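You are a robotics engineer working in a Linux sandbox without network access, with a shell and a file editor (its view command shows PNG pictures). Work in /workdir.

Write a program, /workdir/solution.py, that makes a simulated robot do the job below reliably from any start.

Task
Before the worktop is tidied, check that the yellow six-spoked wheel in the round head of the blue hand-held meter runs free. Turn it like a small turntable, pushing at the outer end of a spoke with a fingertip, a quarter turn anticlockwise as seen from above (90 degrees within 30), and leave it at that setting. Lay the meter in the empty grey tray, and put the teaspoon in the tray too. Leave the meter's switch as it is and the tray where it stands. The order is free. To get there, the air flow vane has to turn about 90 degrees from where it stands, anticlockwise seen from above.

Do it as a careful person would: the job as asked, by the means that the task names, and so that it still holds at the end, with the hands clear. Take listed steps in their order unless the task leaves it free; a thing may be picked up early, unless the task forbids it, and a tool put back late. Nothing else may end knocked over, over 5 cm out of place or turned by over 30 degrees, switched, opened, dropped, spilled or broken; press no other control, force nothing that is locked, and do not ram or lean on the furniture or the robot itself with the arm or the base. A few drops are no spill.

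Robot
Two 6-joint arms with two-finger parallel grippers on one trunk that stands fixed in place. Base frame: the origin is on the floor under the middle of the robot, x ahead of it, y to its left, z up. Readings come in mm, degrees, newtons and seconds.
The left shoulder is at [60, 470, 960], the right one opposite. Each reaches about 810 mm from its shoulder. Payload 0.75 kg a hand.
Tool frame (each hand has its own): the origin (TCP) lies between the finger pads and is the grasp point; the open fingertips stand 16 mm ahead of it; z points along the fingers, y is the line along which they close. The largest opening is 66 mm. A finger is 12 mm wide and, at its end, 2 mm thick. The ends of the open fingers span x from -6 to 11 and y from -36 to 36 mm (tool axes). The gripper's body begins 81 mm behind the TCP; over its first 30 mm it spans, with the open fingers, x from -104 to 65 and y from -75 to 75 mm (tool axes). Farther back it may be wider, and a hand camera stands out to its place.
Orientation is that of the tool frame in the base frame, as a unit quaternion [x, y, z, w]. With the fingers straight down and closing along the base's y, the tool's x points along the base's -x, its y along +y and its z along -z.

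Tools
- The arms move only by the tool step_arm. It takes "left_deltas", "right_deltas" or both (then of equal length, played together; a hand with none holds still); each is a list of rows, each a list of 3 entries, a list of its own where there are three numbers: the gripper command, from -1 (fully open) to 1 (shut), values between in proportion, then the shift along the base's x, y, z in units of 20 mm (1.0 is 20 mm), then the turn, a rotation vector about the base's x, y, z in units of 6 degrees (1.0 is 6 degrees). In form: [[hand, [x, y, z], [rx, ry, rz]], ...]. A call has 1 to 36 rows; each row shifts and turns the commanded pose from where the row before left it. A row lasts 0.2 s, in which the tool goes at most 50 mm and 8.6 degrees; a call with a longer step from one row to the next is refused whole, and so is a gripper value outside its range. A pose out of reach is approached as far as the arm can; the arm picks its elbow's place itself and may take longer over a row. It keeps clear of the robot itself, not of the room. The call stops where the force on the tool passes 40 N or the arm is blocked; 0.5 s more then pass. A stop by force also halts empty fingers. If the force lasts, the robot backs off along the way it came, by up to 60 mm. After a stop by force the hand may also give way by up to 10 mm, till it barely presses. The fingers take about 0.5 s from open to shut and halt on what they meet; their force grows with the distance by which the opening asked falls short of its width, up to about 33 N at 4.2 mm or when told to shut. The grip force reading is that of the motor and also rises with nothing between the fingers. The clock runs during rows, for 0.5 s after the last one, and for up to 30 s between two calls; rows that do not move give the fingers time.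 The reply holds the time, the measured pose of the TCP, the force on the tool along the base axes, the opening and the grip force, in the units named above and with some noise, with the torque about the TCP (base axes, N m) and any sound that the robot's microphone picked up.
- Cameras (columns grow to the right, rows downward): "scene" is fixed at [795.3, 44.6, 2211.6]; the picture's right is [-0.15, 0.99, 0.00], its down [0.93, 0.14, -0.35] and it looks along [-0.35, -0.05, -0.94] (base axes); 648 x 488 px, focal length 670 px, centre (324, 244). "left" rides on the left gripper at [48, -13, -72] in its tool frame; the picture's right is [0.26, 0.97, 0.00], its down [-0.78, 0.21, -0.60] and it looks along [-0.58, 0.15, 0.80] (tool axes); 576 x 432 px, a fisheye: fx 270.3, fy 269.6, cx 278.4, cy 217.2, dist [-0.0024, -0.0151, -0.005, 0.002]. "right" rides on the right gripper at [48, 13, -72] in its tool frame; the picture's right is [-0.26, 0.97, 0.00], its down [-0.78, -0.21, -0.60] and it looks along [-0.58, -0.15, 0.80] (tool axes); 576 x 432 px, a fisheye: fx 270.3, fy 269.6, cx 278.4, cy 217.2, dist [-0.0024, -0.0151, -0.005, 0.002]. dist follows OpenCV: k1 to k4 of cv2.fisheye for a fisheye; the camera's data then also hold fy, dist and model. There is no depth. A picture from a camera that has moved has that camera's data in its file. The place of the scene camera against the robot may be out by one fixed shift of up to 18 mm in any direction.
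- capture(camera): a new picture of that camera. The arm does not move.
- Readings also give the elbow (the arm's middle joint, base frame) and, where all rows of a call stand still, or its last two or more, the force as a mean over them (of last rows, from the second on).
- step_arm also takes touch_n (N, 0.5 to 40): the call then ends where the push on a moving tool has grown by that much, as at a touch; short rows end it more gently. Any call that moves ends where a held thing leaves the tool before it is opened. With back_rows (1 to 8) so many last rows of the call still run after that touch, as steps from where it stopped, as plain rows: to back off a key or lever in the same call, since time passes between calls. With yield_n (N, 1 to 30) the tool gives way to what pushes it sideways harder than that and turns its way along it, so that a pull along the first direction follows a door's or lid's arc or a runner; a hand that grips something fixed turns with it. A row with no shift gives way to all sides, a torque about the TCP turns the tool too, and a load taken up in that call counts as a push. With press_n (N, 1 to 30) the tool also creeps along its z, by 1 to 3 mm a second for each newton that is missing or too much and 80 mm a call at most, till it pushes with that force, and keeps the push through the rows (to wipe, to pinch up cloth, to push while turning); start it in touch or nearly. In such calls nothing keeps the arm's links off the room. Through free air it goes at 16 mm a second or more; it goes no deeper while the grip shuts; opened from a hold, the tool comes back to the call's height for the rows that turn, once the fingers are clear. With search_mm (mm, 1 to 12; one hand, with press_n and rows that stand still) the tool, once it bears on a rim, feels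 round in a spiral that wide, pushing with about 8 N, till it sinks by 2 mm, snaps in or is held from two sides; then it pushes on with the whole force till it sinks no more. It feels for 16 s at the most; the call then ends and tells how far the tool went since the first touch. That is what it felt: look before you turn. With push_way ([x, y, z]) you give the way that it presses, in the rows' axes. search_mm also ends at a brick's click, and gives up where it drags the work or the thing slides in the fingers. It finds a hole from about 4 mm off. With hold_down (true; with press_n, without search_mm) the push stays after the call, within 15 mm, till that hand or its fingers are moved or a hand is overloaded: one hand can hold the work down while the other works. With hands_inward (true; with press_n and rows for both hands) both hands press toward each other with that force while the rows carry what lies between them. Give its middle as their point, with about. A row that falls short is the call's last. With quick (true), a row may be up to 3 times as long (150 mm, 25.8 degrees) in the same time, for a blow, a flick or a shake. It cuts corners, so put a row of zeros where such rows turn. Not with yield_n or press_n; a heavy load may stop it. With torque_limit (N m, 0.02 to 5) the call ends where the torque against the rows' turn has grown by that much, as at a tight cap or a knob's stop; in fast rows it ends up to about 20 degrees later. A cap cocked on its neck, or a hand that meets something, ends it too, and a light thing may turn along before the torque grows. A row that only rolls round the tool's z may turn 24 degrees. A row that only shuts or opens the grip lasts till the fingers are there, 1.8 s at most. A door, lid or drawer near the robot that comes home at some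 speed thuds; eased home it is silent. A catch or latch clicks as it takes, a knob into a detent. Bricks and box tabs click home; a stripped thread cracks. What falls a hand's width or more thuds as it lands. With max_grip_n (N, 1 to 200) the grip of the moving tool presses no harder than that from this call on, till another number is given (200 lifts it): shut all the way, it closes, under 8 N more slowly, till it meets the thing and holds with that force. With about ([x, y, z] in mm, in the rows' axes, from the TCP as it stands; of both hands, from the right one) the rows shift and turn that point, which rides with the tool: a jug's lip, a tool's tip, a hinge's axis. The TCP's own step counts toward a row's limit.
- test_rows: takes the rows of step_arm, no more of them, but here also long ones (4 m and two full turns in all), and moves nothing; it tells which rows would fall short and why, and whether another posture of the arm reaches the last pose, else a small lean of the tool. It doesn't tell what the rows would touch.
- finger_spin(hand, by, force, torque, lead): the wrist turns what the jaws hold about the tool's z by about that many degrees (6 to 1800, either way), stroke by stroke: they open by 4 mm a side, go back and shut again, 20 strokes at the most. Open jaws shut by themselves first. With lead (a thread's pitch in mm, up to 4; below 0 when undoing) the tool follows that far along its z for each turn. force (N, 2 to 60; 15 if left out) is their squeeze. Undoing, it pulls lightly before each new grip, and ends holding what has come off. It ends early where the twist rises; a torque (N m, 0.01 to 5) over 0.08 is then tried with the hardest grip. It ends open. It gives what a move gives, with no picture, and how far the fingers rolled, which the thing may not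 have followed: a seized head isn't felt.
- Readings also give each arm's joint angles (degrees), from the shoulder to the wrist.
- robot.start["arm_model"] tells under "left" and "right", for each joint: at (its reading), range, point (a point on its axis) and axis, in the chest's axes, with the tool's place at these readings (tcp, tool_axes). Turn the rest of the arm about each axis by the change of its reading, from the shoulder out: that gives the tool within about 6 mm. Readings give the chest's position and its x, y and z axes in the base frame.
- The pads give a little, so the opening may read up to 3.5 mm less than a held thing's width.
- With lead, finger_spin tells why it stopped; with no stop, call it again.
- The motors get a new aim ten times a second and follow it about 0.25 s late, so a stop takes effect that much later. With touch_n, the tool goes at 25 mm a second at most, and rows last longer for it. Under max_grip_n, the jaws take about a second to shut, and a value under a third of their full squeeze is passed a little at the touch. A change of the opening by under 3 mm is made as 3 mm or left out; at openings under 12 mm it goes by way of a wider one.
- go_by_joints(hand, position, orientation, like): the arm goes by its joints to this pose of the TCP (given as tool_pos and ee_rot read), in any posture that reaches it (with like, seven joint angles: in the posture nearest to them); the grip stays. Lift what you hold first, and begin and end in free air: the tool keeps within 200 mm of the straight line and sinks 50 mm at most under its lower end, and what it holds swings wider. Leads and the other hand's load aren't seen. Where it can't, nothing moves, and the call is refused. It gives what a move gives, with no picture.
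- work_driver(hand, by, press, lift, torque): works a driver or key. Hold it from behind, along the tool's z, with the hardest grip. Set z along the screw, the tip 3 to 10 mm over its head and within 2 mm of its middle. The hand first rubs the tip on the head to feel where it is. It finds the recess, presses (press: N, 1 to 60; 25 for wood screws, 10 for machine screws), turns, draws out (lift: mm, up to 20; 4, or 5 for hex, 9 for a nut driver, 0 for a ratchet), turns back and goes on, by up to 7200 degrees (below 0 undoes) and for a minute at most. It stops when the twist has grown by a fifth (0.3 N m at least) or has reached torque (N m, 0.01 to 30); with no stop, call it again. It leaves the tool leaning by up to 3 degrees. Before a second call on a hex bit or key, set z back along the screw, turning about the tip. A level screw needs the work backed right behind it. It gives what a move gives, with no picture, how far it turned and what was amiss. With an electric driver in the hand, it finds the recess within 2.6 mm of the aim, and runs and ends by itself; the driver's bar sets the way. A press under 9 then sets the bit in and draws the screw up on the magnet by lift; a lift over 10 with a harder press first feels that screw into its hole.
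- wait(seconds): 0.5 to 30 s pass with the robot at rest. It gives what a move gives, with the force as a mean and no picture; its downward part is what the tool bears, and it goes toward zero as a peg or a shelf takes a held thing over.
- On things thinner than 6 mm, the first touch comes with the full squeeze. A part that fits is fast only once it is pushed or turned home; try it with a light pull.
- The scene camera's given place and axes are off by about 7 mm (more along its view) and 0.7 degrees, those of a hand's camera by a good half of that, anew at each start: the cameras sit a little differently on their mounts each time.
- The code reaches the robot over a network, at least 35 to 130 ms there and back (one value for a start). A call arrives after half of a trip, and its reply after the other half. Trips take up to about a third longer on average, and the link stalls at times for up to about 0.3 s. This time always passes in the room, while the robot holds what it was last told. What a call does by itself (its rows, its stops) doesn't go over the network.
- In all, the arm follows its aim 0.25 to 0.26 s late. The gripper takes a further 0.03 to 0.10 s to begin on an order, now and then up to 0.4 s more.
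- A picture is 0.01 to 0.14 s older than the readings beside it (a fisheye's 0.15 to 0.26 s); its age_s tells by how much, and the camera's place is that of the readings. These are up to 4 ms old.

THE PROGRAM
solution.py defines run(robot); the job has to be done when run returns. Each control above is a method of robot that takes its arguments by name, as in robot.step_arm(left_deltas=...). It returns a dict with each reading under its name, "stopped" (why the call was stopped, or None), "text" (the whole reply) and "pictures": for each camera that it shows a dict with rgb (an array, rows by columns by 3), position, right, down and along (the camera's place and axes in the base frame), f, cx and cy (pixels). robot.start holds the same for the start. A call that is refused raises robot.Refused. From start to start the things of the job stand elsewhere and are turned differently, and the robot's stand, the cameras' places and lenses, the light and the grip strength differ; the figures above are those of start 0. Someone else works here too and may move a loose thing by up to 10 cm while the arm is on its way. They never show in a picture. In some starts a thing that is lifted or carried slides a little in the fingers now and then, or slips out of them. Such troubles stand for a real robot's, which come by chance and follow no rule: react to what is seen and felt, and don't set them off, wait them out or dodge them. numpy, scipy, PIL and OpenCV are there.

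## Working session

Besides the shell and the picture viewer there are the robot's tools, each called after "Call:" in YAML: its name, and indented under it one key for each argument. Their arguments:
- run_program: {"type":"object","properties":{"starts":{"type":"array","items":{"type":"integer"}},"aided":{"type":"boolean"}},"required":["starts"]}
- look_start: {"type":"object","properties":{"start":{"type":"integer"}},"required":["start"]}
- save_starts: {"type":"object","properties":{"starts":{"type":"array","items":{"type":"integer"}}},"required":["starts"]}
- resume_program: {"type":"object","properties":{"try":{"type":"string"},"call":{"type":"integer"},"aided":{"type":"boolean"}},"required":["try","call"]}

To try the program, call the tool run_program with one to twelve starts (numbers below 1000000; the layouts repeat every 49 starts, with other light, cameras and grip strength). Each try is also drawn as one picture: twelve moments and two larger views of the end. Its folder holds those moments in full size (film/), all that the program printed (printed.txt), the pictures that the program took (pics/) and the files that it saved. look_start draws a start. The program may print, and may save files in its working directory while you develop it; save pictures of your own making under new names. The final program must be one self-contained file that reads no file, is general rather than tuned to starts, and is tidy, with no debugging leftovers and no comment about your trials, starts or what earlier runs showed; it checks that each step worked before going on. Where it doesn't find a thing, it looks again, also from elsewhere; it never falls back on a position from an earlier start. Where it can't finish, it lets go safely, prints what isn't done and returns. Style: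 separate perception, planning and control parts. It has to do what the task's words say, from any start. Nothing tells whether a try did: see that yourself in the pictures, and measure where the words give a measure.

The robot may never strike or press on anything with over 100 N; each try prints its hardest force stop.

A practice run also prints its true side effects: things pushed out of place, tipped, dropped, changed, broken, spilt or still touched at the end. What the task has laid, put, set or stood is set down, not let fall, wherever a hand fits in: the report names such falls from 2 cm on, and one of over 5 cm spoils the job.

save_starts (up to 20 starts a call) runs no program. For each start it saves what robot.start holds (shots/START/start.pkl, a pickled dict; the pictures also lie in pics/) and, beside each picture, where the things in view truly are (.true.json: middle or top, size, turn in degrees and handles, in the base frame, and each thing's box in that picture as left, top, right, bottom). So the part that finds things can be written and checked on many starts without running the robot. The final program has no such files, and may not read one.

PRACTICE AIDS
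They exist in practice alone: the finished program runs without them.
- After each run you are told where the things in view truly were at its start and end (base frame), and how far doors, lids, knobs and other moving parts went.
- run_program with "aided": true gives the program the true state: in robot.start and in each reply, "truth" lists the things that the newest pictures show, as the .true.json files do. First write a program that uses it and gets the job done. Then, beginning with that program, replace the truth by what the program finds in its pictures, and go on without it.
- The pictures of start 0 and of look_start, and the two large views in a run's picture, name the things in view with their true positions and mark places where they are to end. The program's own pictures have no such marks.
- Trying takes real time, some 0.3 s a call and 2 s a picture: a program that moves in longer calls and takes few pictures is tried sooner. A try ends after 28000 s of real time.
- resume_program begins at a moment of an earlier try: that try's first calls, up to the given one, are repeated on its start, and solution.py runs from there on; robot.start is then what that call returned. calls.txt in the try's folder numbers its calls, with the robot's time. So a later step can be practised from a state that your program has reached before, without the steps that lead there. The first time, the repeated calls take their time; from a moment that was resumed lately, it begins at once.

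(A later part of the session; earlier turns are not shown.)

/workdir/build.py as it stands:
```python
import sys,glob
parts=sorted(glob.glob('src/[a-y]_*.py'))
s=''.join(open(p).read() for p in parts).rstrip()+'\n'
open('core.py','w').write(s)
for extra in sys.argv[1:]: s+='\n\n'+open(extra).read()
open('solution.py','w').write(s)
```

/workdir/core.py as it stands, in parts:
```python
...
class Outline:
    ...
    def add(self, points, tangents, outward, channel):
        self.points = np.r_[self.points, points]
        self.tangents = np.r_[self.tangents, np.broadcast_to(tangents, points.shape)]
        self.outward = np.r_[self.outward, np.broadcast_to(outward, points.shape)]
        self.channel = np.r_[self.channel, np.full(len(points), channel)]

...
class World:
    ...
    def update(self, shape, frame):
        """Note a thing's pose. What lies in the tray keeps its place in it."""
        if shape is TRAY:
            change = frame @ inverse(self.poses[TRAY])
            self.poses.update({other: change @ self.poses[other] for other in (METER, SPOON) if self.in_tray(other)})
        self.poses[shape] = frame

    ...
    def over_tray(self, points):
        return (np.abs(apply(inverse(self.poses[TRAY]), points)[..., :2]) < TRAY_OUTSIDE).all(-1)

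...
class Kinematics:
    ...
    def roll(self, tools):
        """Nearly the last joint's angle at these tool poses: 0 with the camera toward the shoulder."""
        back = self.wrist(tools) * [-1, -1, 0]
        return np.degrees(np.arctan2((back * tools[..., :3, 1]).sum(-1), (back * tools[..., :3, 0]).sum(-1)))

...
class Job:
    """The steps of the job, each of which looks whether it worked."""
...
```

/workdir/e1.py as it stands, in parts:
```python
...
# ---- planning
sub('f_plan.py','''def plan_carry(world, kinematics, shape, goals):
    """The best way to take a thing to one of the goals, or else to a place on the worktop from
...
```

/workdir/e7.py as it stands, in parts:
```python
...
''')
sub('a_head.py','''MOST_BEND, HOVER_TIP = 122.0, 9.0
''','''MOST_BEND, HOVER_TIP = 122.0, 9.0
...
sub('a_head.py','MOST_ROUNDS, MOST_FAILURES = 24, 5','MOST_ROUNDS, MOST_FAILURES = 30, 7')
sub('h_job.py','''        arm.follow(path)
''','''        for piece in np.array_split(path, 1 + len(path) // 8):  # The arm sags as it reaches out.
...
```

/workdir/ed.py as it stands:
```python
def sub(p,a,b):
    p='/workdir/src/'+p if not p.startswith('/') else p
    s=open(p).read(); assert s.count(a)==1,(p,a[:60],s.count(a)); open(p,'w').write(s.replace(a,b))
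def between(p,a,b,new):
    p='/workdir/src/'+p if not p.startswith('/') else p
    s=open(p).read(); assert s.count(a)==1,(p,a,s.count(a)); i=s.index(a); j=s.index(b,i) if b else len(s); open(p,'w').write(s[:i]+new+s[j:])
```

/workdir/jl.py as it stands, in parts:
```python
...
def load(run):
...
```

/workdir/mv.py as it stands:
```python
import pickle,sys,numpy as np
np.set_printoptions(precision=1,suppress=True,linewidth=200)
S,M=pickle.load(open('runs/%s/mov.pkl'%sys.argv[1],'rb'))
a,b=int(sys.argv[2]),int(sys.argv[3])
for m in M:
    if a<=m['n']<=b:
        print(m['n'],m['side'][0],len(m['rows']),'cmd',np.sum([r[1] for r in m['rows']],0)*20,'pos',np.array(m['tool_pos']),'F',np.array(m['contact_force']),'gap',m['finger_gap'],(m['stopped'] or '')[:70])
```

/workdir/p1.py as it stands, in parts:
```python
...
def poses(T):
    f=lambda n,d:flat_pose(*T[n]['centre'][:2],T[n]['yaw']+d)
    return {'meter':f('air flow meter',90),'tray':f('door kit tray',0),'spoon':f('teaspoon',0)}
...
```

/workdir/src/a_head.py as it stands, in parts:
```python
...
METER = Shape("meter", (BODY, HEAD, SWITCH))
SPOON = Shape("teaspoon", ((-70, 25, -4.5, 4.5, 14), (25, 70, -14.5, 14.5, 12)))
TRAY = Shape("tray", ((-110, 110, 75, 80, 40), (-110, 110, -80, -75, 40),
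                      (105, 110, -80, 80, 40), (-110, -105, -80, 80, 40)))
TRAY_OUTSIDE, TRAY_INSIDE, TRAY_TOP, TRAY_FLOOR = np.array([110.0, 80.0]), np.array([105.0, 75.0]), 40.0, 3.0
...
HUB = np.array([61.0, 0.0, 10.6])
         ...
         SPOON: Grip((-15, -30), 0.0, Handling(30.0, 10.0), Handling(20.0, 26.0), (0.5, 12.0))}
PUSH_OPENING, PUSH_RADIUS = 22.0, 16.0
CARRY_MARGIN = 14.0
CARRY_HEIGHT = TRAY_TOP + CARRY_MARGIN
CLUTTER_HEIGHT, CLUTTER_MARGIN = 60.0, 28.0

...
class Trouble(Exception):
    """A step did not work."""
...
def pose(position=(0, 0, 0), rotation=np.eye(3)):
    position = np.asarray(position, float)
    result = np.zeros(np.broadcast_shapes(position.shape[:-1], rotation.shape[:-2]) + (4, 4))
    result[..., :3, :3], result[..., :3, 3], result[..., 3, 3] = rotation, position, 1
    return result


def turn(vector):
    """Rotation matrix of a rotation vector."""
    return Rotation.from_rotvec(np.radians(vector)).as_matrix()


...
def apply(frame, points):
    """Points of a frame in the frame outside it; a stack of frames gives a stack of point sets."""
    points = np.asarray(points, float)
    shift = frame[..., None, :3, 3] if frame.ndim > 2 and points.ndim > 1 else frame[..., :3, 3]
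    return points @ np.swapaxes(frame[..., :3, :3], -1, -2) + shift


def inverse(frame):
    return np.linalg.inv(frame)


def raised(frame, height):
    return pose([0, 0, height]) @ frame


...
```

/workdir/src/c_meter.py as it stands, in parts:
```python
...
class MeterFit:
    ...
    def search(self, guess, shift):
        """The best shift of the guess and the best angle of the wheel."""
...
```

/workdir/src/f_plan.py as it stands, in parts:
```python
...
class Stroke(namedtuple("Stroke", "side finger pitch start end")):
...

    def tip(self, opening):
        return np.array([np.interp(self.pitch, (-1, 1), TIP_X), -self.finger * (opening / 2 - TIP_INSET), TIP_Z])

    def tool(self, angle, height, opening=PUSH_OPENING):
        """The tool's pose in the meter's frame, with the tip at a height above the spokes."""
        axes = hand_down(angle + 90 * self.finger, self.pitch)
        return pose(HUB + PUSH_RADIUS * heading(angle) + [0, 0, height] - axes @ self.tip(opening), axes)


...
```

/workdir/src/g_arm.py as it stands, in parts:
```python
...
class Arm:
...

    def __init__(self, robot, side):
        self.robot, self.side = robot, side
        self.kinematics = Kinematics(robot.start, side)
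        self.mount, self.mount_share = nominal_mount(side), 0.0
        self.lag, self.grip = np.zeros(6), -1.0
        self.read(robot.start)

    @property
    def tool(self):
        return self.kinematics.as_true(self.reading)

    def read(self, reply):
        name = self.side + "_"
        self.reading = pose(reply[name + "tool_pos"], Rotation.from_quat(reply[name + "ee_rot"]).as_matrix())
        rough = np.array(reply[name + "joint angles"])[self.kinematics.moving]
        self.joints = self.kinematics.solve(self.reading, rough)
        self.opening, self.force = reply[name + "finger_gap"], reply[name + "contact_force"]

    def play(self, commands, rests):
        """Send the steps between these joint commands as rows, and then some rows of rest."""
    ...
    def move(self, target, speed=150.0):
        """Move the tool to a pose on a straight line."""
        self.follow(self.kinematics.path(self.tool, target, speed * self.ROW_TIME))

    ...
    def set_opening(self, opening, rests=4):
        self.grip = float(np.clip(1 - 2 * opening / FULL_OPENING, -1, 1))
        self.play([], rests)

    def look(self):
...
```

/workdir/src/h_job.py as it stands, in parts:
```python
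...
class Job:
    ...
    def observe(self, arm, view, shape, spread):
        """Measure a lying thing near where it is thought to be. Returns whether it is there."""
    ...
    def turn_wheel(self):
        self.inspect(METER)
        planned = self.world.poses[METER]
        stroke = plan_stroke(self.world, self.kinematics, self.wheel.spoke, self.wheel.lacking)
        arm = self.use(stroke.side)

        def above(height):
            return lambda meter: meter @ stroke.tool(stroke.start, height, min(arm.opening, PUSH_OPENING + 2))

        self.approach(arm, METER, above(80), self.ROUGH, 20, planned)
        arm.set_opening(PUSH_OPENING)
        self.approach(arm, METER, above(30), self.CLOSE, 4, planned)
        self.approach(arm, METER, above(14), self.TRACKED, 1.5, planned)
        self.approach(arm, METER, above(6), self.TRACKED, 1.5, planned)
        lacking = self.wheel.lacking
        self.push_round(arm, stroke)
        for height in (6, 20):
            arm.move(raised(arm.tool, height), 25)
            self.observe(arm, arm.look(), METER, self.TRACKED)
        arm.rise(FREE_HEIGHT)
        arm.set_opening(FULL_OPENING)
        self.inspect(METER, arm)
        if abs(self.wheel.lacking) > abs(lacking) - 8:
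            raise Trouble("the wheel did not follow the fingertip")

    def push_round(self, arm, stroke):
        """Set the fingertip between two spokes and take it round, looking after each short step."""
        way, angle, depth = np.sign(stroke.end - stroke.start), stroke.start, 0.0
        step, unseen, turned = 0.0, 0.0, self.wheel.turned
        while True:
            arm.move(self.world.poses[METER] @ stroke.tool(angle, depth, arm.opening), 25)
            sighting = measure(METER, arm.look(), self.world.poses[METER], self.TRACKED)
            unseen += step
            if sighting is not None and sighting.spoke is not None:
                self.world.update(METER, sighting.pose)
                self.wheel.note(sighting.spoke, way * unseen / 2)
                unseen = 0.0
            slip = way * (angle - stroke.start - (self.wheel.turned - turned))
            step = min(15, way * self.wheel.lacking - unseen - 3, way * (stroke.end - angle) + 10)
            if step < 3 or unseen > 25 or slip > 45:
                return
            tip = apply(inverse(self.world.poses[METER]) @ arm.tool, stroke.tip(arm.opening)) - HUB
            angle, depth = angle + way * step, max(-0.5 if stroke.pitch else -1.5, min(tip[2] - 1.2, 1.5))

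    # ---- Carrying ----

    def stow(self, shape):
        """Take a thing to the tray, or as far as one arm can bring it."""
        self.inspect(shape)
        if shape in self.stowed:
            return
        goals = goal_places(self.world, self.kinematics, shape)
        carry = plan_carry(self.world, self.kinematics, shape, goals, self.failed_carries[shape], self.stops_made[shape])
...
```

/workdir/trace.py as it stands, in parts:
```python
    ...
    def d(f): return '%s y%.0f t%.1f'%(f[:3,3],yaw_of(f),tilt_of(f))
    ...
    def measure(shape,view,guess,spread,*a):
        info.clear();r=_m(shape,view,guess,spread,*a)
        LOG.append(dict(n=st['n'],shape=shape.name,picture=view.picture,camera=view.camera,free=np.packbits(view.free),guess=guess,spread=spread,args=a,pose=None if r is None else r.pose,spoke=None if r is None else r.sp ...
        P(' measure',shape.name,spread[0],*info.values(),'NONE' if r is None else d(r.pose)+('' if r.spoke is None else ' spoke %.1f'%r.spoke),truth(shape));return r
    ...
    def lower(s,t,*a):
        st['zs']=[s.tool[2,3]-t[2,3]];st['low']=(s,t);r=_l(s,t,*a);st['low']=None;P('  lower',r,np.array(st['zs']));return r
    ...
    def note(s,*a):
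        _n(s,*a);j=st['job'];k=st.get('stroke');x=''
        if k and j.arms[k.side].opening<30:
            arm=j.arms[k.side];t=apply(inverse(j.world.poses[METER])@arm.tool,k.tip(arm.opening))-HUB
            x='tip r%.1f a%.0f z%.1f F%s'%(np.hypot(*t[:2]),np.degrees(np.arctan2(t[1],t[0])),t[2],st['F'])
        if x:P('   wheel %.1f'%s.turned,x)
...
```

```bash
cd /workdir && cat > wh.sh <<'E'
#!/bin/bash
# wheel strokes of a run
grep -h "plan_stroke\|   wheel \|measure meter 3 \|TROUBLE\|MOVED" runs/$1/trace.txt | awk '/measure meter 3 /{w=$NF; if($0~/NONE/||$0!~/spoke/)print $1,$2,"unseen",w; next} /   wheel /{print $0,w;next}{print}' | sed 's/np.float64//g; s/  */ /g; s/\(\.[0-9]\)[0-9]*/\1/g' | cut -c1-120 | head -${2:-60}
E
chmod +x wh.sh; for s in 24 28 26; do echo == $s; ./wh.sh 023_start$s 52; done
```

```text
== 24
 25.2 #11 plan_stroke Stroke(side='left', finger=1, pitch=(15.0), start=(64.8), end=(109.3))
 34.5 #17 wheel 0.0 tip r17.3 a63 z36.4 F[ 26.2 -14.4 5.5] 
 36.4 #19 wheel 0.1 tip r14.7 a65 z9.6 F[ 2.9 -2.1 6.5] w-0.0
 37.9 #21 wheel 0.1 tip r14.4 a73 z11.5 F[-20.2 12.3 -5.5] w-0.0
 39.4 #23 wheel 0.2 tip r17.0 a60 z16.2 F[ 0.4 -0.5 -6.1] w-0.0
 40.8 #25 wheel 0.2 tip r18.3 a65 z16.5 F[ 21. -12.1 1.4] w-0.0
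 42.5 #27 wheel 0.2 tip r15.6 a65 z6.6 F[ 21.4 -14.4 4. ] w-0.0
 44.2 #29 wheel 0.3 tip r15.6 a69 z-0.3 F[ 8.9 -5.4 11.9] w0.1
 46.1 #31 wheel 8.1 tip r17.4 a81 z0.8 F[ 22.4 -13.5 2. ] w8.7
 48.0 #33 wheel 23.3 tip r16.9 a91 z-0.2 F[ 22.8 -11.8 0.1] w24.0
 49.9 #35 wheel 48.7 tip r15.5 a110 z0.5 F[ 20.8 -12.9 1.4] w48.0
 51.6 #37 wheel 51.7 tip r15.9 a117 z0.1 F[ 20.7 -12.1 0.8] w51.6
 53.3 #39 wheel 60.0 tip r15.8 a126 z0.9 F[ 0.4 0.1 -9.7] w62.1
 55.4 #41 wheel 67.9 tip r15.6 a122 z21.8 F[-0.1 0.8 -8.9] w67.7
 71.2 #50 plan_stroke Stroke(side='left', finger=1, pitch=(22.0), start=(72.6), end=(102.8))
 80.4 #56 wheel 65.6 tip r17.1 a73 z35.9 F[ 25. -12.7 3.4] w67.7
 82.3 #58 wheel 67.7 tip r14.8 a74 z10.8 F[ 4.1 -1.8 6.6] w67.7
 83.7 #60 wheel 67.7 tip r14.5 a80 z10.2 F[-18.1 8.2 -3.8] w67.7
 85.2 #62 wheel 67.8 tip r16.5 a72 z16.6 F[-19.8 10.9 -4.4] w67.7
 86.8 #64 wheel 68.0 tip r18.0 a69 z6.7 F[ 3.6 -0.9 7.4] w67.7
 88.3 #66 wheel 68.0 tip r16.3 a68 z8.6 F[ 22.7 -12.1 -0.3] w67.7
 89.8 #68 wheel 67.7 tip r14.7 a75 z3.3 F[ 4.3 -2.1 7. ] w67.7
 91.3 #70 wheel 67.8 tip r13.7 a77 z2.6 F[-21.2 10.5 -4.1] w67.7
 92.7 #72 wheel 67.8 tip r18.1 a68 z2.3 F[ 4.8 -3.2 6.1] w67.7
 94.6 #74 wheel 67.9 tip r17.5 a86 z5.7 F[ 20.2 -10.1 0.3] w67.7
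 96.5 #76 wheel 73.6 tip r16.3 a103 z1.8 F[ 21.3 -10.4 0. ] w73.5
 98.4 #78 wheel 83.2 tip r16.0 a112 z1.6 F[14.6 -8.8 -0.5] w83.1
100.0 #80 wheel 99.9 tip r14.9 a122 z3.0 F[-0.3 -0.1 -8.4] w103.5
102.1 #82 wheel 117.3 tip r14.2 a121 z21.7 F[ 1.2 -0.5 -8.4] w117.1
108.0 #86 TROUBLE the wheel did not follow the fingertip
118.2 #91 plan_stroke Stroke(side='left', finger=-1, pitch=(22.0), start=(-68.0), end=(-103.1))
125.0 #96 wheel 117.2 tip r15.8 a-71 z28.0 F[ 2.9 -0.6 7. ] w117.1
126.6 #98 wheel 117.1 tip r15.8 a-70 z14.6 F[ 1.9 -2.5 6.7] w117.1
128.1 #100 wheel 117.0 tip r15.1 a-69 z5.6 F[ 1.5 -0.8 6.2] w117.1
129.7 #102 wheel 117.1 tip r15.7 a-68 z-0.2 F[ 3.8 -0.7 7.2] w117.1
131.6 #104 wheel 103.4 tip r17.4 a-86 z-1.2 F[-13.6 8.7 -0.4] w103.3
133.2 #106 wheel 96.8 tip r17.1 a-93 z-1.1 F[-15.9 9. -1.3] w96.3
134.7 #108 wheel 93.4 tip r16.8 a-97 z-0.9 F[-16.4 8.8 -1.9] w92.8
136.5 #110 wheel 90.7 tip r15.4 a-95 z5.2 F[ 2.3 -1.4 -8.4] w90.6
138.6 #112 wheel 90.7 tip r15.5 a-95 z24.9 F[-0.2 0.5 -9.6] w90.6
267.8 #187 MOVED teaspoon [ 2. -1. 1.]
== 28
 22.8 #9 plan_stroke Stroke(side='left', finger=1, pitch=(22.0), start=(4.6), end=(103.1))
 32.0 #14 wheel -0.0 tip r16.1 a7 z34.3 F[18.6 -9.1 1.5] 
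 34.0 #16 wheel -0.0 tip r15.4 a4 z13.3 F[ 4.3 -1.5 7. ] w-0.0
 35.5 #18 wheel -0.1 tip r17.0 a1 z5.7 F[ 3.5 -1.9 6.9] w-0.0
 37.2 #20 wheel 1.6 tip r15.6 a6 z0.3 F[ 8.1 -4.4 8.6] w1.6
 39.1 #22 wheel 5.8 tip r15.9 a20 z1.4 F[17.8 -9.9 0.8] w7.4
 41.1 #24 wheel 15.6 tip r14.5 a27 z-0.0 F[17.5 -9.1 0.7] w15.5
 43.0 #26 wheel 40.8 tip r15.3 a51 z-0.0 F[16.2 -9.1 1. ] w41.1
 44.9 #28 wheel 51.2 tip r16.7 a64 z-0.6 F[16.2 -7.5 1. ] w51.5
 46.8 #30 wheel 63.8 tip r16.4 a76 z-0.7 F[15.2 -6.1 2.3] w64.0
 48.7 #32 wheel 80.7 tip r16.3 a92 z-0.8 F[13.9 -8.4 2.7] w80.8
 50.2 #34 wheel 86.6 tip r16.5 a98 z-0.8 F[14.7 -8. 0.1] w87.1
 51.9 #36 wheel 102.5 tip r16.8 a105 z1.8 F[ -0.7 -0.3 -10.7] w106.0
 54.1 #38 wheel 115.2 tip r16.6 a103 z21.8 F[ -0.7 -0.1 -10.8] w115.2
 68.7 #46 plan_stroke Stroke(side='left', finger=-1, pitch=(22.0), start=(-70.0), end=(-102.8))
 75.4 #51 wheel 114.8 tip r16.5 a-70 z30.4 F[ 0.5 -3. 7.7] w115.2
 77.1 #53 wheel 114.7 tip r15.8 a-72 z12.8 F[-0.1 -2.3 8.2] w115.2
 78.6 #55 wheel 114.7 tip r15.2 a-69 z6.5 F[2.1 0.3 7.3] w115.2
 80.3 #57 wheel 114.7 tip r15.5 a-69 z0.6 F[ 2.2 -0.5 5.8] w115.2
 82.2 #59 wheel 103.6 tip r18.8 a-86 z-1.1 F[ 12.2 -12.3 0. ] w104.0
 84.0 #61 wheel 96.8 tip r18.0 a-94 z-1.2 F[ 10.5 -10. -2.6] w94.5
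 85.6 #63 wheel 86.6 tip r16.7 a-101 z-0.2 F[-0.8 -2. -8.6] w87.3
 87.2 #65 wheel 87.1 tip r16.6 a-103 z3.0 F[ 0. -1.1 -10.1] w87.3
 89.3 #67 wheel 87.2 tip r16.3 a-106 z23.6 F[ -0.3 -1.4 -10.3] w87.3
== 26
 21.9 #9 plan_stroke Stroke(side='left', finger=1, pitch=(22.0), start=(4.8), end=(102.6))
 33.4 #15 wheel 0.7 tip r16.7 a4 z35.9 F[ 22.2 -18.3 4.2] 
 35.3 #17 wheel 0.4 tip r16.0 a-1 z10.2 F[ 2.7 -1.6 5.4] w-0.0
 36.7 #19 wheel 0.4 tip r14.3 a1 z11.7 F[-18.4 14.5 -5.5] w-0.0
 38.2 #21 wheel 0.2 tip r17.4 a8 z18.0 F[ 9.2 -6.2 -3. ] w-0.0
 39.6 #23 wheel 0.3 tip r16.4 a6 z12.4 F[-0.5 -0.3 2.9] w-0.0
 41.1 #25 wheel 0.2 tip r16.2 a4 z5.3 F[ 6.7 -6.3 5.1] w-0.0
 42.8 #27 wheel 0.3 tip r15.6 a9 z2.6 F[ 19.9 -16.4 1.6] w-0.0
 44.6 #29 wheel 3.3 tip r15.4 a16 z0.9 F[ 20.8 -14.6 0.8] w5.2
 46.5 #31 wheel 21.7 tip r16.1 a32 z-0.3 F[ 18.2 -13.3 -0.3] w20.3
 48.4 #33 wheel 34.7 tip r15.2 a45 z-0.2 F[ 17.2 -12.9 1.1] w34.4
 50.2 #35 wheel 49.5 tip r16.0 a61 z-0.6 F[ 16.2 -12.1 1.2] w49.3
 52.1 #37 wheel 72.7 tip r17.2 a84 z-0.5 F[17.3 -9.6 0.7] w73.4
 53.9 #39 wheel 80.1 tip r15.7 a92 z-0.2 F[14.4 -9. 0.1] w79.4
 55.6 #41 wheel 85.7 tip r15.5 a97 z-0.2 F[16.3 -9.3 -0.7] w85.6
 57.2 #43 wheel 95.6 tip r15.1 a102 z2.0 F[ 0.3 0.1 -9.3] w98.1
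 59.3 #45 wheel 102.6 tip r15.0 a101 z22.1 F[ 1.8 0.7 -9.9] w102.0
102.4 #67 MOVED air flow meter [-2. 0. 0.]
176.0 #121 MOVED teaspoon [-1. 2. 0.]
178.6 #123 TROUBLE stopped in row 7 (right hand): the held thing left the tool; the commanded pose is now the measured o
```

```bash
cd /workdir && cat > an4.py <<'E'
import glob,re,sys,numpy as np
R=[]
for r in sorted(sum((glob.glob('runs/%s_start*'%a) for a in sys.argv[1:]),[])):
    txt=open(r+'/trace.txt').read().replace('np.float64','')
    for part in txt.split('plan_stroke')[1:]:
        head=part.split('\n')[0];part=re.split(r'survey|TROUBLE',part)[0]
        k=re.search(r"side='(\w+)', finger=(-?\d), pitch=\(?(-?[\d.]+)\)?, start=\((-?[\d.]+)\), end=\((-?[\d.]+)",head)
        W=[(float(m[2]),'spoke' in m[1]) for m in re.finditer(r'measure meter 3 (.*) w(-?[\d.]+)\n',part)]
        tips=re.findall(r'tip r([\d.]+) a(-?\d+) z(-?[\d.]+) F\[(.*)\]',part)
        if len(W)<5:continue
        w=np.array([x[0] for x in W]);way=np.sign(float(k[5])-float(k[4]));d=np.diff(w)*way
        R.append((d[-2]+d[-1],r[5:],k[1][0],k[2],k[3][:5],'%.0f'%float(k[5]),'maxstep %.0f min %.0f lift %.0f %.0f'%(d[:-2].max(),d[:-2].min(),d[-2],d[-1]),'unseen',sum(not x[1] for x in W),[t[:3] for t in tips[-3:-1]],tips[-3][3] if len(tips)>2 else ''))
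print(len(R),np.percentile([x[0] for x in R],[0,25,50,75,90,100]))
for x in sorted(R,reverse=True)[:14]:print(*x[1:])
print('largest steps',sorted([int(x[6].split()[1]) for x in R])[-10:],'back',sorted([int(x[6].split()[3]) for x in R])[:6],'unseen',sorted(x[8] for x in R)[-8:])
E
python an4.py 014 015 016 017 018 022 023
```

```text
Traceback (most recent call last):
  File "/workdir/an4.py", line 4, in <module>
    txt=open(r+'/trace.txt').read().replace('np.float64','')
        ~~~~^^^^^^^^^^^^^^^^
FileNotFoundError: [Errno 2] No such file or directory: 'runs/016_start13/trace.txt'
```

```bash
cd /workdir && python an4.py 014 015 017 018 022 023
```

```text
52 [-16.2     0.      2.15    8.575  16.37   34.3  ]
018_start9 l 1 22.0 103 maxstep 21 min -1 lift 26 8 unseen 0 [('16.1', '101', '1.7'), ('16.3', '116', '2.3')] -8.7  8.   8.1
023_start24 l 1 22.0 103 maxstep 10 min 0 lift 20 14 unseen 0 [('16.0', '112', '1.6'), ('14.9', '122', '3.0')] 14.6 -8.8 -0.5
023_start28 l 1 22.0 103 maxstep 26 min 0 lift 19 9 unseen 0 [('16.5', '98', '-0.8'), ('16.8', '105', '1.8')] 14.7 -8.   0.1
018_start18 l 1 22.0 103 maxstep 19 min -1 lift 13 11 unseen 0 [('15.9', '111', '1.4'), ('16.4', '124', '1.9')] -11.9   8.   12.1
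022_start25 l 1 15.0 110 maxstep 14 min -0 lift 19 4 unseen 0 [('16.1', '118', '1.6'), ('16.1', '131', '3.4')] 12.6 -3.3 -1.3
023_start26 l 1 22.0 103 maxstep 24 min 0 lift 12 4 unseen 0 [('15.5', '97', '-0.2'), ('15.1', '102', '2.0')] 16.3 -9.3 -0.7
023_start24 l 1 15.0 109 maxstep 24 min 0 lift 10 6 unseen 0 [('15.9', '117', '0.1'), ('15.8', '126', '0.9')]  20.7 -12.1   0.8
017_start7 l 1 22.0 103 maxstep 19 min -7 lift 13 0 unseen 0 [('16.5', '110', '1.8'), ('17.2', '123', '2.3')] -12.5  10.4   5.8
017_start25 l 1 15.0 110 maxstep 17 min -2 lift 12 1 unseen 0 [('16.0', '119', '1.7'), ('16.3', '130', '2.6')] 21.4 -5.9  3.6
018_start15 l 1 22.0 103 maxstep 18 min -0 lift 12 0 unseen 0 [('15.6', '104', '2.0'), ('15.0', '115', '2.3')] 12.4 -5.8  6.6
023_start31 l 1 22.0 43 maxstep 8 min -6 lift 10 0 unseen 0 [('15.8', '52', '2.0'), ('16.3', '58', '5.7')] 12.6 -7.4 -3.3
017_start25 l 1 22.0 103 maxstep 18 min -1 lift 9 0 unseen 0 [('15.9', '111', '1.5'), ('16.0', '119', '1.8')] -15.2   6.9   3.9
023_start31 l 1 22.0 103 maxstep 16 min -5 lift 9 0 unseen 0 [('16.2', '104', '1.7'), ('17.2', '112', '2.0')] -15.4  14.7   5.5
014_start25 l 1 22.0 103 maxstep 17 min 0 lift 7 2 unseen 0 [('16.3', '94', '-1.0'), ('15.6', '96', '0.4')] 21.6 -4.8  1.5
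largest steps [22, 24, 24, 25, 25, 26, 27, 29, 29, 36] back [-11, -7, -6, -5, -4, -3] unseen [0, 0, 0, 0, 0, 0, 0, 0]
```

```bash
cd /workdir && sed -i 's/^print(.largest steps.*/&\nfor x in sorted(R,key=lambda x:-int(x[6].split()[1]))[:5]:print(*x[1:8])/' an4.py && python an4.py 014 015 017 018 022 023 | tail -5; ./wh.sh 018_start9 22
```

```text
023_start33 l 1 22.0 43 maxstep 36 min -1 lift 0 0 unseen
015_start13 l 1 22.0 43 maxstep 29 min -0 lift 0 0 unseen
022_start22 l 1 22.0 43 maxstep 29 min -3 lift -0 0 unseen
022_start3 l -1 25.0 24 maxstep 27 min 0 lift -1 0 unseen
023_start28 l 1 22.0 103 maxstep 26 min 0 lift 19 9 unseen
 21.3 #11 plan_stroke Stroke(side='left', finger=1, pitch=(22.0), start=(4.9), end=(102.7))
 31.2 #17 wheel 0.7 tip r17.4 a6 z36.9 F[26. -8.8 4.2] 
 33.1 #19 wheel 2.5 tip r14.7 a5 z9.9 F[ 5.4 -1.5 6.5] w-0.0
 34.5 #21 wheel 2.5 tip r14.4 a8 z10.5 F[-23.1 8.8 -4.5] w-0.0
 36.0 #23 wheel 2.3 tip r15.2 a5 z13.2 F[-3.3 1.5 -0.1] w-0.0
 37.4 #25 wheel 2.7 tip r19.0 a5 z10.3 F[10.9 -4.2 5.6] w-0.0
 39.0 #27 wheel 2.9 tip r14.1 a4 z4.3 F[ 2.1 -1.2 4.7] w-0.0
 40.4 #29 wheel 2.8 tip r15.6 a9 z5.6 F[-22.1 8.7 -5.1] w-0.0
 42.0 #31 wheel 1.8 tip r17.6 a14 z-0.8 F[12.6 -4.1 7.3] w-1.3
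 43.9 #33 wheel 1.9 tip r18.1 a19 z7.8 F[22.4 -8.2 1.3] w-1.3
 45.7 #35 wheel -0.2 tip r14.8 a27 z2.2 F[21.8 -7.4 1.6] w-0.6
 47.5 #37 wheel 19.9 tip r15.6 a49 z2.1 F[17.8 -6.5 1.5] w19.6
 49.4 #39 wheel 36.5 tip r16.5 a66 z2.2 F[16.9 -6.9 1.9] w36.0
 51.4 #41 wheel 50.5 tip r16.4 a80 z2.1 F[ 8.7 -3. -1.2] w50.1
 53.2 #43 wheel 70.5 tip r16.4 a100 z1.9 F[ 5.1 -2. -1.6] w70.7
 55.0 #45 wheel 70.9 tip r16.1 a101 z1.7 F[-8.7 8. 8.1] w70.7
 56.7 #47 wheel 93.9 tip r16.3 a116 z2.3 F[ 0.1 0.2 -6.1] w96.6
 58.8 #49 wheel 105.2 tip r15.8 a117 z16.9 F[-0.4 0.3 -8.6] w105.0
187.9 #126 MOVED teaspoon [-63. 39. 0.]
187.9 #127 TROUBLE the teaspoon was lost from sight
200.9 #135 TROUBLE the teaspoon is not where it seemed to be
266.7 #175 MOVED teaspoon [ 2. -1. 1.]
```

```bash
cd /workdir && ./wh.sh 023_start33 18; python mv.py 023_start28 32 38; python - <<'E'
import pickle,numpy as np
np.set_printoptions(precision=1,suppress=True,linewidth=200)
S,M=pickle.load(open('/workdir/runs/023_start28/mov.pkl','rb'))
for m in M:
    if 33<=m['n']<=37:print(m['n'],[(np.array(r[1])*20,np.array(r[2])*6) for r in m['rows']],m['joint angles'])
E
```

```text
 24.4 #11 plan_stroke Stroke(side='left', finger=1, pitch=(22.0), start=(-54.9), end=(43.0))
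 31.0 #16 wheel -0.1 tip r15.8 a-53 z29.3 F[-0.2 1.7 5.9] 
 32.6 #18 wheel -0.1 tip r15.1 a-55 z13.6 F[1.5 0.3 6.5] w-0.0
 34.1 #20 wheel -0.2 tip r15.2 a-54 z7.4 F[ 1.2 -0.5 5.5] w-0.0
 35.8 #22 wheel -0.2 tip r16.8 a-53 z-0.8 F[-1. -1.1 5.7] w-0.9
 37.6 #24 wheel 0.2 tip r17.7 a-47 z-0.2 F[14.9 -5.1 -1.2] w2.0
 39.5 #26 wheel 31.1 tip r16.9 a-29 z0.6 F[ 2.1 0. -10. ] w38.0
 41.4 #28 wheel 41.8 tip r16.8 a-11 z-0.3 F[-11.1 6.4 -2.1] w42.1
 43.2 #30 wheel 50.9 tip r15.9 a1 z-1.2 F[-11.8 7.8 -1.1] w50.5
 45.1 #32 wheel 71.4 tip r15.9 a16 z-0.3 F[-12.3 8. -1.7] w72.3
 47.0 #34 wheel 83.0 tip r16.8 a34 z-0.3 F[-11.5 8.9 -2.3] w87.7
 48.4 #36 wheel 89.4 tip r15.6 a36 z-0.3 F[-12.6 7. -1.5] w89.4
 50.0 #38 wheel 89.4 tip r15.1 a37 z6.5 F[ 3. -0.5 -9.3] w89.4
 52.1 #40 wheel 89.5 tip r14.5 a36 z26.9 F[ 1.8 -0.8 -8.5] w89.4
33 l 3 cmd [-2.8  2.   0.1] pos [411.2 235.8 948.6] F [14.7 -8.   0.1] gap 22.1 
35 l 4 cmd [ 2.2 -1.1  9.8] pos [409.4 236.6 951.3] F [ -0.7  -0.3 -10.7] gap 22.1 
37 l 6 cmd [-0.4  0.3 20. ] pos [409.8 236.1 971.1] F [ -0.7  -0.1 -10.8] gap 22.1 
33 [(array([-0. ,  0. , -0.1]), array([ 0.,  0., -0.])), (array([-2.8,  2. ,  0.1]), array([-0.5,  0.8,  5.2])), (array([0, 0, 0]), array([0, 0, 0]))] [32.6, 1.2, 0.0, 114.4, 3.9, 39.1, -0.3]
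35 [(array([ 2.2, -1.3,  3.8]), array([-0.2, -0.3,  0. ])), (array([-0.1, -0.1,  3. ]), array([-0.,  0., -0.])), (array([0.1, 0.2, 3. ]), array([ 0. , -0. ,  0.1])), (array([0, 0, 0]), array([0, 0, 0]))] [32.5, 1.0, 0.0, 113.9, 3.8, 40.6, -0.2]
37 [(array([-0. , -0.1,  0. ]), array([-0.,  0.,  0.])), (array([-0.2, -0.1,  5. ]), array([-0.1,  0. ,  0. ])), (array([0. , 0.3, 5. ]), array([ 0.1, -0.1, -0. ])), (array([-0.2, -0.1,  5. ]), array([-0.,  0.,  0.])), (array([-0. ,  0.2,  5. ]), array([ 0.1, -0. , -0. ])), (array([0, 0, 0]), array([0, 0, 0]))] [32.5, -0.4, 0.0, 111.4, 3.8, 44.5, -0.2]
```

```bash
cd /workdir && cat > e8.py <<'E'
from ed import *
sub('h_job.py','''            arm.move(raised(arm.tool, height), 25)
            self.observe(arm, arm.look(), METER, self.TRACKED)
''','''            arm.move(raised(arm.tool, height), 25)
            self.track_wheel(arm, stroke.way * COASTING)
''')
between('h_job.py','''    def push_round''','''    # ---- Carrying''','''    def track_wheel(self, arm, expected):
        """Look at the wheel, which is expected to have turned by this much. Returns whether it was seen."""
        sighting = measure(METER, arm.look(), self.world.poses[METER], self.TRACKED)
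        if sighting is None or sighting.spoke is None:
            return False
        self.world.update(METER, sighting.pose)
        self.wheel.note(sighting.spoke, expected)
        return True

    def push_round(self, arm, stroke):
        """Set the fingertip between two spokes and take it round, looking after each short step."""
        way, angle, depth = stroke.way, stroke.start, 0.0
        unseen, turned = 0.0, self.wheel.turned
        while True:
            arm.move(self.world.poses[METER] @ stroke.tool(angle, depth, arm.opening), 25)
            if self.track_wheel(arm, way * (COASTING + unseen / 2)):
                unseen = 0.0
            slip = way * (angle - stroke.start - (self.wheel.turned - turned))
            step = min(PUSH_STEP, way * self.wheel.lacking - unseen - 4, way * (stroke.end - angle) + 10)
            if step < 3 or unseen > 1.5 * PUSH_STEP or slip > 45:
                return
            tip = apply(inverse(self.world.poses[METER]) @ arm.tool, stroke.tip(arm.opening)) - HUB
            depth = max(-0.5 if stroke.pitch else -1.5, min(tip[2] - 1.2, 1.5))
            angle, unseen = angle + way * step, unseen + step

''')
sub('f_plan.py','''    def tip(self, opening):''','''    @property
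    def way(self):
        return np.sign(self.end - self.start)

    def tip(self, opening):''')
sub('a_head.py','''PUSH_OPENING, PUSH_RADIUS = 22.0, 16.0
''','''PUSH_OPENING, PUSH_RADIUS, PUSH_STEP = 22.0, 16.0, 12.0
COASTING = 9.0  # The wheel runs on after a push, so it is more often ahead of the fingertip than behind.
''')
E
python e8.py && python build.py trace.py; for s in 30 29; do grep -h -B9 -A3 "TROUBLE" runs/023_start$s/trace.txt | sed 's/np.float64//g; s/  */ /g; s/\(\.[0-9][0-9]\)[0-9]*/\1/g' | cut -c1-170; grep plan_carry runs/023_start$s/trace.txt | cut -c1-150; done; grep -h "  miss" runs/023*/trace.txt | sed 's/.*\[//; s/\]//' | awk '{print $3}' | sort -n | awk '{a[NR]=$1}END{print a[1],a[2],a[3],a[int(NR*.1)],a[int(NR/2)],a[NR],NR}'
```

```text
158.1 #99 measure meter 30 0.91 [40 68 46 22] 0.98 [378.7 74.4 915.4] y19 t0.2 spoke -2.8 TRUE [378. 72. 929.] 20 t0 w87.1
158.1 #99 plan_carry right 0.65 hold [-18.8 -0. 21.6] y0 p-27 place [410.2 -57. 918. ] y6 t0.0 rel [ 0. 18. 3.] y0 t0.0
166.7 #100 check_tray right
172.3 #103 measure tray 30 0.61 [19 17 19 22] 0.93 [418.1 -79.5 904.5] y8 t1.4 TRUE [413. -76. 935.] 8 t0
172.3 #103 pick right meter 
180.1 #106 measure meter 30 0.95 [40 73 48 30] 1.00 [380.1 75.9 916.2] y21 t0.4 spoke -3.0 TRUE [378. 72. 929.] 20 t0 w87.1
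184.5 #109 measure meter 6 [40 73 33 15] 0.99 [379.5 74.4 914.8] y21 t0.3 spoke -3.1 TRUE [378. 72. 929.] 20 t0 w87.1
186.4 #111 measure meter 6 [40 75 40 22] 0.98 [380. 74.6 915.6] y21 t0.2 spoke -3.1 TRUE [378. 72. 929.] 20 t0 w87.1
192.3 #115 lower True [34.7 34.6 31.3 31.4 37.5]
192.3 #115 TROUBLE the fingers met something on their way round the meter
193.9 #116 survey
203.0 #119 search meter 1.0 [378.6 72.7 915. ] y18 t0.0 TRUE [378. 71. 929.] 20 t0 w87.1
203.0 #119 search teaspoon 0.73 [ 304.2 -257.9 915. ] y102 t0.0 TRUE [ 306. -261. 922.] 103 t0
 76.4 #54 plan_carry left 0.33 hold [-12.  -0.  23.] y0 p-0 place [380.  75. 915.] y20 t0.0 rel [-13.8 151.7   0. ] y13 t0.0
158.1 #99 plan_carry right 0.65 hold [-18.8  -0.   21.6] y0 p-27 place [410.2 -57.  918. ] y6 t0.0 rel [ 0. 18.  3.] y0 t0.0
210.5 #122 plan_carry right 0.45 hold [-25.7  -0.   25.2] y180 p27 place [412.5 -54.5 918. ] y6 t0.0 rel [ 0. 18.  3.] y0 t0.0
286.8 #171 plan_carry right 0.96 hold [-11.  -0.  16.] y180 p-0 place [ 419.7 -118.6  918. ] y8 t0.0 rel [  0. -42.   3.] y-0 t0.0
180.5 #125 miss 5 [-0.6 0.6 7.9]
182.2 #126 miss 4 [ 0.7 -1.9 1.2]
182.2 #127 measure meter 4 [22 0 0 4] 0.58 [486.4 -90.3 970.9] y2 t0.8 TRUE [ 487. -100. 974.] -1 t2 w85.2
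182.2 #127 check_hold gap 55.6 hold [-23. 1.4 22.5] y-175 p34.5 thing [486.4 -90.3 970.9] y2 t0.8 slack 91
182.2 #127 measure tray 6 [ 0 14 0 0] 0.70 [491.9 -99.3 919.8] y2 t0.2 TRUE [ 485. -110. 935.] -180 t0
182.2 #127 carry_to right 
184.0 #129 measure meter 4 [22 0 0 5] 0.60 [ 486.5 -117.9 972.2] y3 t0.1 TRUE [ 489. -127. 980.] -1 t2 w85.2
184.0 #129 check_hold gap 55.6 hold [-20.8 1.5 22. ] y-175 p34.6 thing [ 486.5 -117.9 972.2] y3 t0.1 slack 107
184.0 #129 measure tray 6 [ 0 14 0 1] 0.75 [ 492.2 -107.3 920.5] y2 t0.5 TRUE [ 485. -110. 935.] -180 t0
184.0 #129 TROUBLE the meter cannot be laid down as it is held
184.0 #129 carry_to right 
186.4 #130 miss 5 [ -3.1 -3.7 -10.7]
188.6 #131 miss 5 [ 1.9 3.1 -4.9]
 76.3 #57 plan_carry left 0.09 hold [-4. -0. 23.] y180 p-0 place [455. 100. 915.] y60 t0.0 rel [-33.9 209.2   0. ] y60 t0.0
143.3 #101 plan_carry right 0.21 hold [-27.6  -0.   25.1] y180 p34 place [478.5 -92.6 918. ] y-0 t0.0 rel [-4. 18.  3.] y0 t0.0
223.0 #153 plan_carry right 0.09 hold [-27.6  -0.   25.1] y180 p34 place [472.9 -89.9 918. ] y-0 t0.0 rel [  4. -18.   3.] y180 t0.0
296.2 #204 plan_carry right 0.97 hold [-22.2  -0.   15.8] y0 p-12 place [487.3 -77.2 918. ] y3 t0.0 rel [  0. -30.   3.] y180 t0.0
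-10.7 -9.1 -8.7 -7.3 -2.2 9.2 95
```

```bash
cd /workdir && cat > e9.py <<'E'
from ed import *
sub('a_head.py','''CARRY_MARGIN = 14.0
CARRY_HEIGHT = TRAY_TOP + CARRY_MARGIN
''','''CARRY_HEIGHT, CARRY_MARGIN = TRAY_TOP + 14.0, 20.0
''')
E
python e9.py; cat > inject.py <<'E'
# development only: let go of each thing once over the rim
_sd=Job.set_down;_done=set()
def _bad(s,arm,place):
    shape=s.held.shape
    if shape in _done or not s.world.over_tray(place[:3,3]):return _sd(s,arm,place)
    _done.add(shape);tray=s.world.poses[TRAY];rel=inverse(tray)@place
    if shape is METER:d=tray[:3,:3]@[0,np.sign(rel[1,3])*62-rel[1,3],0]
    else:d=tray[:3,:3]@[0,np.sign(rel[1,3])*72-rel[1,3],0]
    t=pose(d)@arm.tool
    if shape is SPOON:t=pose(t[:3,3],turn([0,0,-35*np.sign(arm.kinematics.roll(t))])@t[:3,:3])
    arm.move(t,50);arm.lower(raised(arm.tool,-8))
    arm.set_opening(66 if shape is METER else 25,5);arm.move(raised(arm.tool,40),50)
    raise Trouble('injected')
Job.set_down=_bad
E
python build.py trace.py inject.py
```

```text
(no output)
```

Call:
run_program:
  starts: [3,20,33]
  aided: true

```text
start 3: the program ran to its end; ended at 1070 s after 528 calls; force stops 0; side effects: kit tray tipped; kit tray was pushed out of place; kit tray is still touched; teaspoon was dropped, not set down; picture: runs/024_start3/film.png
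truly, at the start (base frame, mm): air flow vane middle [491.0, 141.0, 925.0], turned to -0.0 degrees (shut 0.0, open 360.0); air flow meter middle [486.0, 202.0, 929.0], turned -176.0 degrees; door kit tray top [363.0, -56.0, 918.0], turned 60.0 degrees; teaspoon middle [414.0, -257.0, 922.0], turned -146.0 degrees; door kit tray middle [363.0, -56.0, 935.0], turned 60.0 degrees; air flow meter switch middle [482.0, 262.0, 956.0], turned to -0.0 degrees (shut 0.0, open 50.0); second wood screw middle [600.0, 160.0, 973.0], slid to -0.0 (shut 0.0, open 20.0); first wood screw middle [600.0, 260.0, 973.0], slid to -0.0 (shut 0.0, open 20.0); fixing rail middle [600.0, 160.0, 938.0], turned -90.0 degrees; third wood screw middle [600.0, 60.0, 953.0], slid to 20.5 (shut 0.0, open 20.0); oak knob middle [555.0, 360.0, 929.0], turned -90.0 degrees; first panel cam middle [585.0, -170.0, 933.0], turned to 0.0 degrees (shut 0.0, open 180.0); drawer side panel middle [620.0, -230.0, 924.0], turned -90.0 degrees; first standing dowel middle [660.0, -110.0, 946.0], slid to 0.0 (shut 0.0, open 11.0); cross screwdriver middle [700.0, 140.0, 929.0], turned -87.0 degrees
truly, at the end (base frame, mm): air flow vane middle [129.0, -25.0, 865.0], turned to 92.0 degrees (shut 0.0, open 360.0); air flow meter middle [140.0, 36.0, 868.0], turned 172.0 degrees; door kit tray top [208.0, 45.0, 887.0], turned 83.0 degrees; teaspoon middle [163.0, 16.0, 864.0], turned -102.0 degrees; cabinet leg middle [580.0, 680.0, 955.0], turned -90.0 degrees; battery pack middle [608.0, 521.0, 951.0], turned -85.0 degrees; driver battery release key middle [611.0, 463.0, 951.0], turned to -0.0 degrees (shut 0.0, open 14.0); oak knob middle [555.0, 360.0, 929.0], turned -90.0 degrees; moisture meter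 middle [637.0, -531.0, 929.0], turned -98.0 degrees
truly, parts that move: air flow vane turns from 0 (shut) to 360 (open) degrees: -0 at the start, -0 to 92 on the way, 92 at the end; air flow meter switch turns from 0 (shut) to 50 (open) degrees: -0 at the start, -0 to -0 on the way, -0 at the end; second wood screw slides from 0 (shut) to 20 (open) mm: -0 at the start, -0 to -0 on the way, -0 at the end; first wood screw slides from 0 (shut) to 20 (open) mm: -0 at the start, -0 to -0 on the way, -0 at the end; third wood screw slides from 0 (shut) to 20 (open) mm: 20.5 at the start, 20.5 to 20.5 on the way, 20.5 at the end; first panel cam turns from 0 (shut) to 180 (open) degrees: 0 at the start, 0 to 0 on the way, 0 at the end; first standing dowel slides from 0 (shut) to 11 (open) mm: 0 at the start, 0 to 0 on the way, 0 at the end; driver battery release key turns from 0 (shut) to 14 (open) degrees: -0 at the start, -0 to -0 on the way, -0 at the end
Trouble: injected.
Trouble: the meter is not where it seemed to be.
Trouble: the meter is not where it seemed to be.
Trouble: the meter is nowhere to be seen.
Trouble: the meter is nowhere to be seen.
Trouble: the meter is nowhere to be seen.
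Trouble: the meter is not where it seemed to be.
Trouble: injected.
Trouble: the tray is not where it seemed to be.
Trouble: the tray is nowhere to be seen.
Trouble: the tray is nowhere to be seen.
Trouble: the tray is nowhere to be seen.
Trouble: the tray is nowhere to be seen.
Trouble: the tray is nowhere to be seen.
Trouble: the tray is nowhere to be seen.
Trouble: the tray is nowhere to be seen.
Not done: the meter is not in the tray.
Not done: the teaspoon is not in the tray.
t 1070 calls 528 wheel 91.9

start 20: the program ran to its end; ended at 691 s after 381 calls; force stops 0; side effects: none; picture: runs/024_start20/film.png
truly, at the start (base frame, mm): air flow vane middle [335.0, 375.0, 925.0], turned to -0.0 degrees (shut 0.0, open 360.0); air flow meter middle [360.0, 318.0, 929.0], turned 23.0 degrees; door kit tray top [398.0, 26.0, 918.0], turned 27.0 degrees; teaspoon middle [336.0, -260.0, 922.0], turned 47.0 degrees; air flow meter switch middle [383.0, 263.0, 956.0], turned to -0.0 degrees (shut 0.0, open 50.0); door kit tray middle [398.0, 26.0, 935.0], turned 27.0 degrees; oak knob middle [555.0, 410.0, 929.0], turned -90.0 degrees; first wood screw middle [600.0, 310.0, 973.0], slid to -0.0 (shut 0.0, open 20.0); second wood screw middle [600.0, 210.0, 973.0], slid to -0.0 (shut 0.0, open 20.0); fixing rail middle [600.0, 210.0, 938.0], turned -90.0 degrees; first panel cam middle [585.0, -120.0, 933.0], turned to 0.0 degrees (shut 0.0, open 180.0); driver battery release key middle [611.0, 513.0, 951.0], turned to -0.0 degrees (shut 0.0, open 14.0); third wood screw middle [600.0, 110.0, 953.0], slid to 20.5 (shut 0.0, open 20.0); battery pack middle [608.0, 571.0, 951.0], turned -85.0 degrees; second panel cam middle [585.0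, -240.0, 933.0], turned to 0.0 degrees (shut 0.0, open 180.0); drawer side panel middle [620.0, -180.0, 924.0], turned -90.0 degrees
truly, at the end (base frame, mm): air flow vane middle [428.0, 91.0, 947.0], turned to 90.7 degrees (shut 0.0, open 360.0); air flow meter middle [373.0, 62.0, 947.0], turned 25.0 degrees; door kit tray top [398.0, 26.0, 918.0], turned 27.0 degrees; teaspoon middle [410.0, -21.0, 926.0], turned 45.0 degrees; moisture meter switch middle [597.0, -476.0, 956.0], turned to -0.0 degrees (shut 0.0, open 50.0); oak knob middle [555.0, 410.0, 929.0], turned -90.0 degrees; moisture meter middle [637.0, -481.0, 929.0], turned -98.0 degrees
truly, parts that move: air flow vane turns from 0 (shut) to 360 (open) degrees: -0 at the start, -1.1 to 90.7 on the way, 90.7 at the end; air flow meter switch turns from 0 (shut) to 50 (open) degrees: -0 at the start, -0 to -0 on the way, 0 at the end; first wood screw slides from 0 (shut) to 20 (open) mm: -0 at the start, -0 to -0 on the way, -0 at the end; second wood screw slides from 0 (shut) to 20 (open) mm: -0 at the start, -0 to -0 on the way, -0 at the end; first panel cam turns from 0 (shut) to 180 (open) degrees: 0 at the start, 0 to 0 on the way, 0 at the end; driver battery release key turns from 0 (shut) to 14 (open) degrees: -0 at the start, -0 to -0 on the way, -0 at the end; third wood screw slides from 0 (shut) to 20 (open) mm: 20.5 at the start, 20.5 to 20.5 on the way, 20.5 at the end; second panel cam turns from 0 (shut) to 180 (open) degrees: 0 at the start, 0 to 0 on the way, 0 at the end
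Trouble: injected.
Trouble: the meter is nowhere to be seen.
Trouble: the meter is nowhere to be seen.
Trouble: the meter is nowhere to be seen.
Trouble: the meter is nowhere to be seen.
Trouble: the meter is nowhere to be seen.
Trouble: the meter is nowhere to be seen.
Trouble: injected.
Not done: the meter is not in the tray.
t 690 calls 381 wheel 90.7

start 33: the program ran to its end; ended at 721 s after 385 calls; force stops 0; side effects: none; picture: runs/024_start33/film.png
truly, at the start (base frame, mm): air flow vane middle [465.0, 307.0, 925.0], turned to -0.0 degrees (shut 0.0, open 360.0); air flow meter middle [495.0, 253.0, 929.0], turned 29.0 degrees; door kit tray top [433.0, 51.0, 918.0], turned 1.0 degrees; teaspoon middle [371.0, -286.0, 922.0], turned -128.0 degrees; door kit tray middle [433.0, 51.0, 935.0], turned 1.0 degrees; air flow meter switch middle [524.0, 201.0, 956.0], turned to -0.0 degrees (shut 0.0, open 50.0); first wood screw middle [650.0, 210.0, 973.0], slid to -0.0 (shut 0.0, open 20.0); oak knob middle [605.0, 310.0, 929.0], turned -90.0 degrees; second wood screw middle [650.0, 110.0, 973.0], slid to -0.0 (shut 0.0, open 20.0); third wood screw middle [650.0, 10.0, 953.0], slid to 20.5 (shut 0.0, open 20.0); fixing rail middle [650.0, 110.0, 938.0], turned -90.0 degrees
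truly, at the end (base frame, mm): air flow meter middle [437.0, 90.0, 947.0], turned -1.0 degrees; door kit tray top [430.0, 45.0, 918.0], turned 0.0 degrees; teaspoon middle [417.0, -59.0, 922.0], turned -9.0 degrees; cabinet leg middle [630.0, 630.0, 955.0], turned -90.0 degrees
truly, parts that move: air flow vane turns from 0 (shut) to 360 (open) degrees: -0 at the start, -2.5 to 87.1 on the way, 87.1 at the end; air flow meter switch turns from 0 (shut) to 50 (open) degrees: -0 at the start, -0 to -0 on the way, 0 at the end; first wood screw slides from 0 (shut) to 20 (open) mm: -0 at the start, -0 to -0 on the way, -0 at the end; second wood screw slides from 0 (shut) to 20 (open) mm: -0 at the start, -0 to -0 on the way, -0 at the end; third wood screw slides from 0 (shut) to 20 (open) mm: 20.5 at the start, 20.5 to 20.5 on the way, 20.5 at the end; moisture meter switch turns from 0 (shut) to 50 (open) degrees: -0 at the start, -0 to -0 on the way, -0 at the end; driver battery release key turns from 0 (shut) to 14 (open) degrees: -0 at the start, -0 to -0 on the way, -0 at the end; cordless driver trigger slides from 0 (shut) to 7 (open) mm: -0 at the start, -0 to -0 on the way, -0 at the end
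Trouble: injected.
Trouble: the meter is nowhere to be seen.
Trouble: the meter is nowhere to be seen.
Trouble: the meter is not where it seemed to be.
Trouble: the meter is nowhere to be seen.
Trouble: the meter is nowhere to be seen.
Trouble: the meter is nowhere to be seen.
Trouble: injected.
Trouble: no arm can take the teaspoon there.
Trouble: no arm can take the teaspoon there.
Trouble: no arm can take the teaspoon there.
Trouble: no arm can take the teaspoon there.
Trouble: no arm can take the teaspoon there.
Trouble: no arm can take the teaspoon there.
Not done: the meter is not in the tray.
Not done: the teaspoon is not in the tray.
t 721 calls 385 wheel 86.9
```

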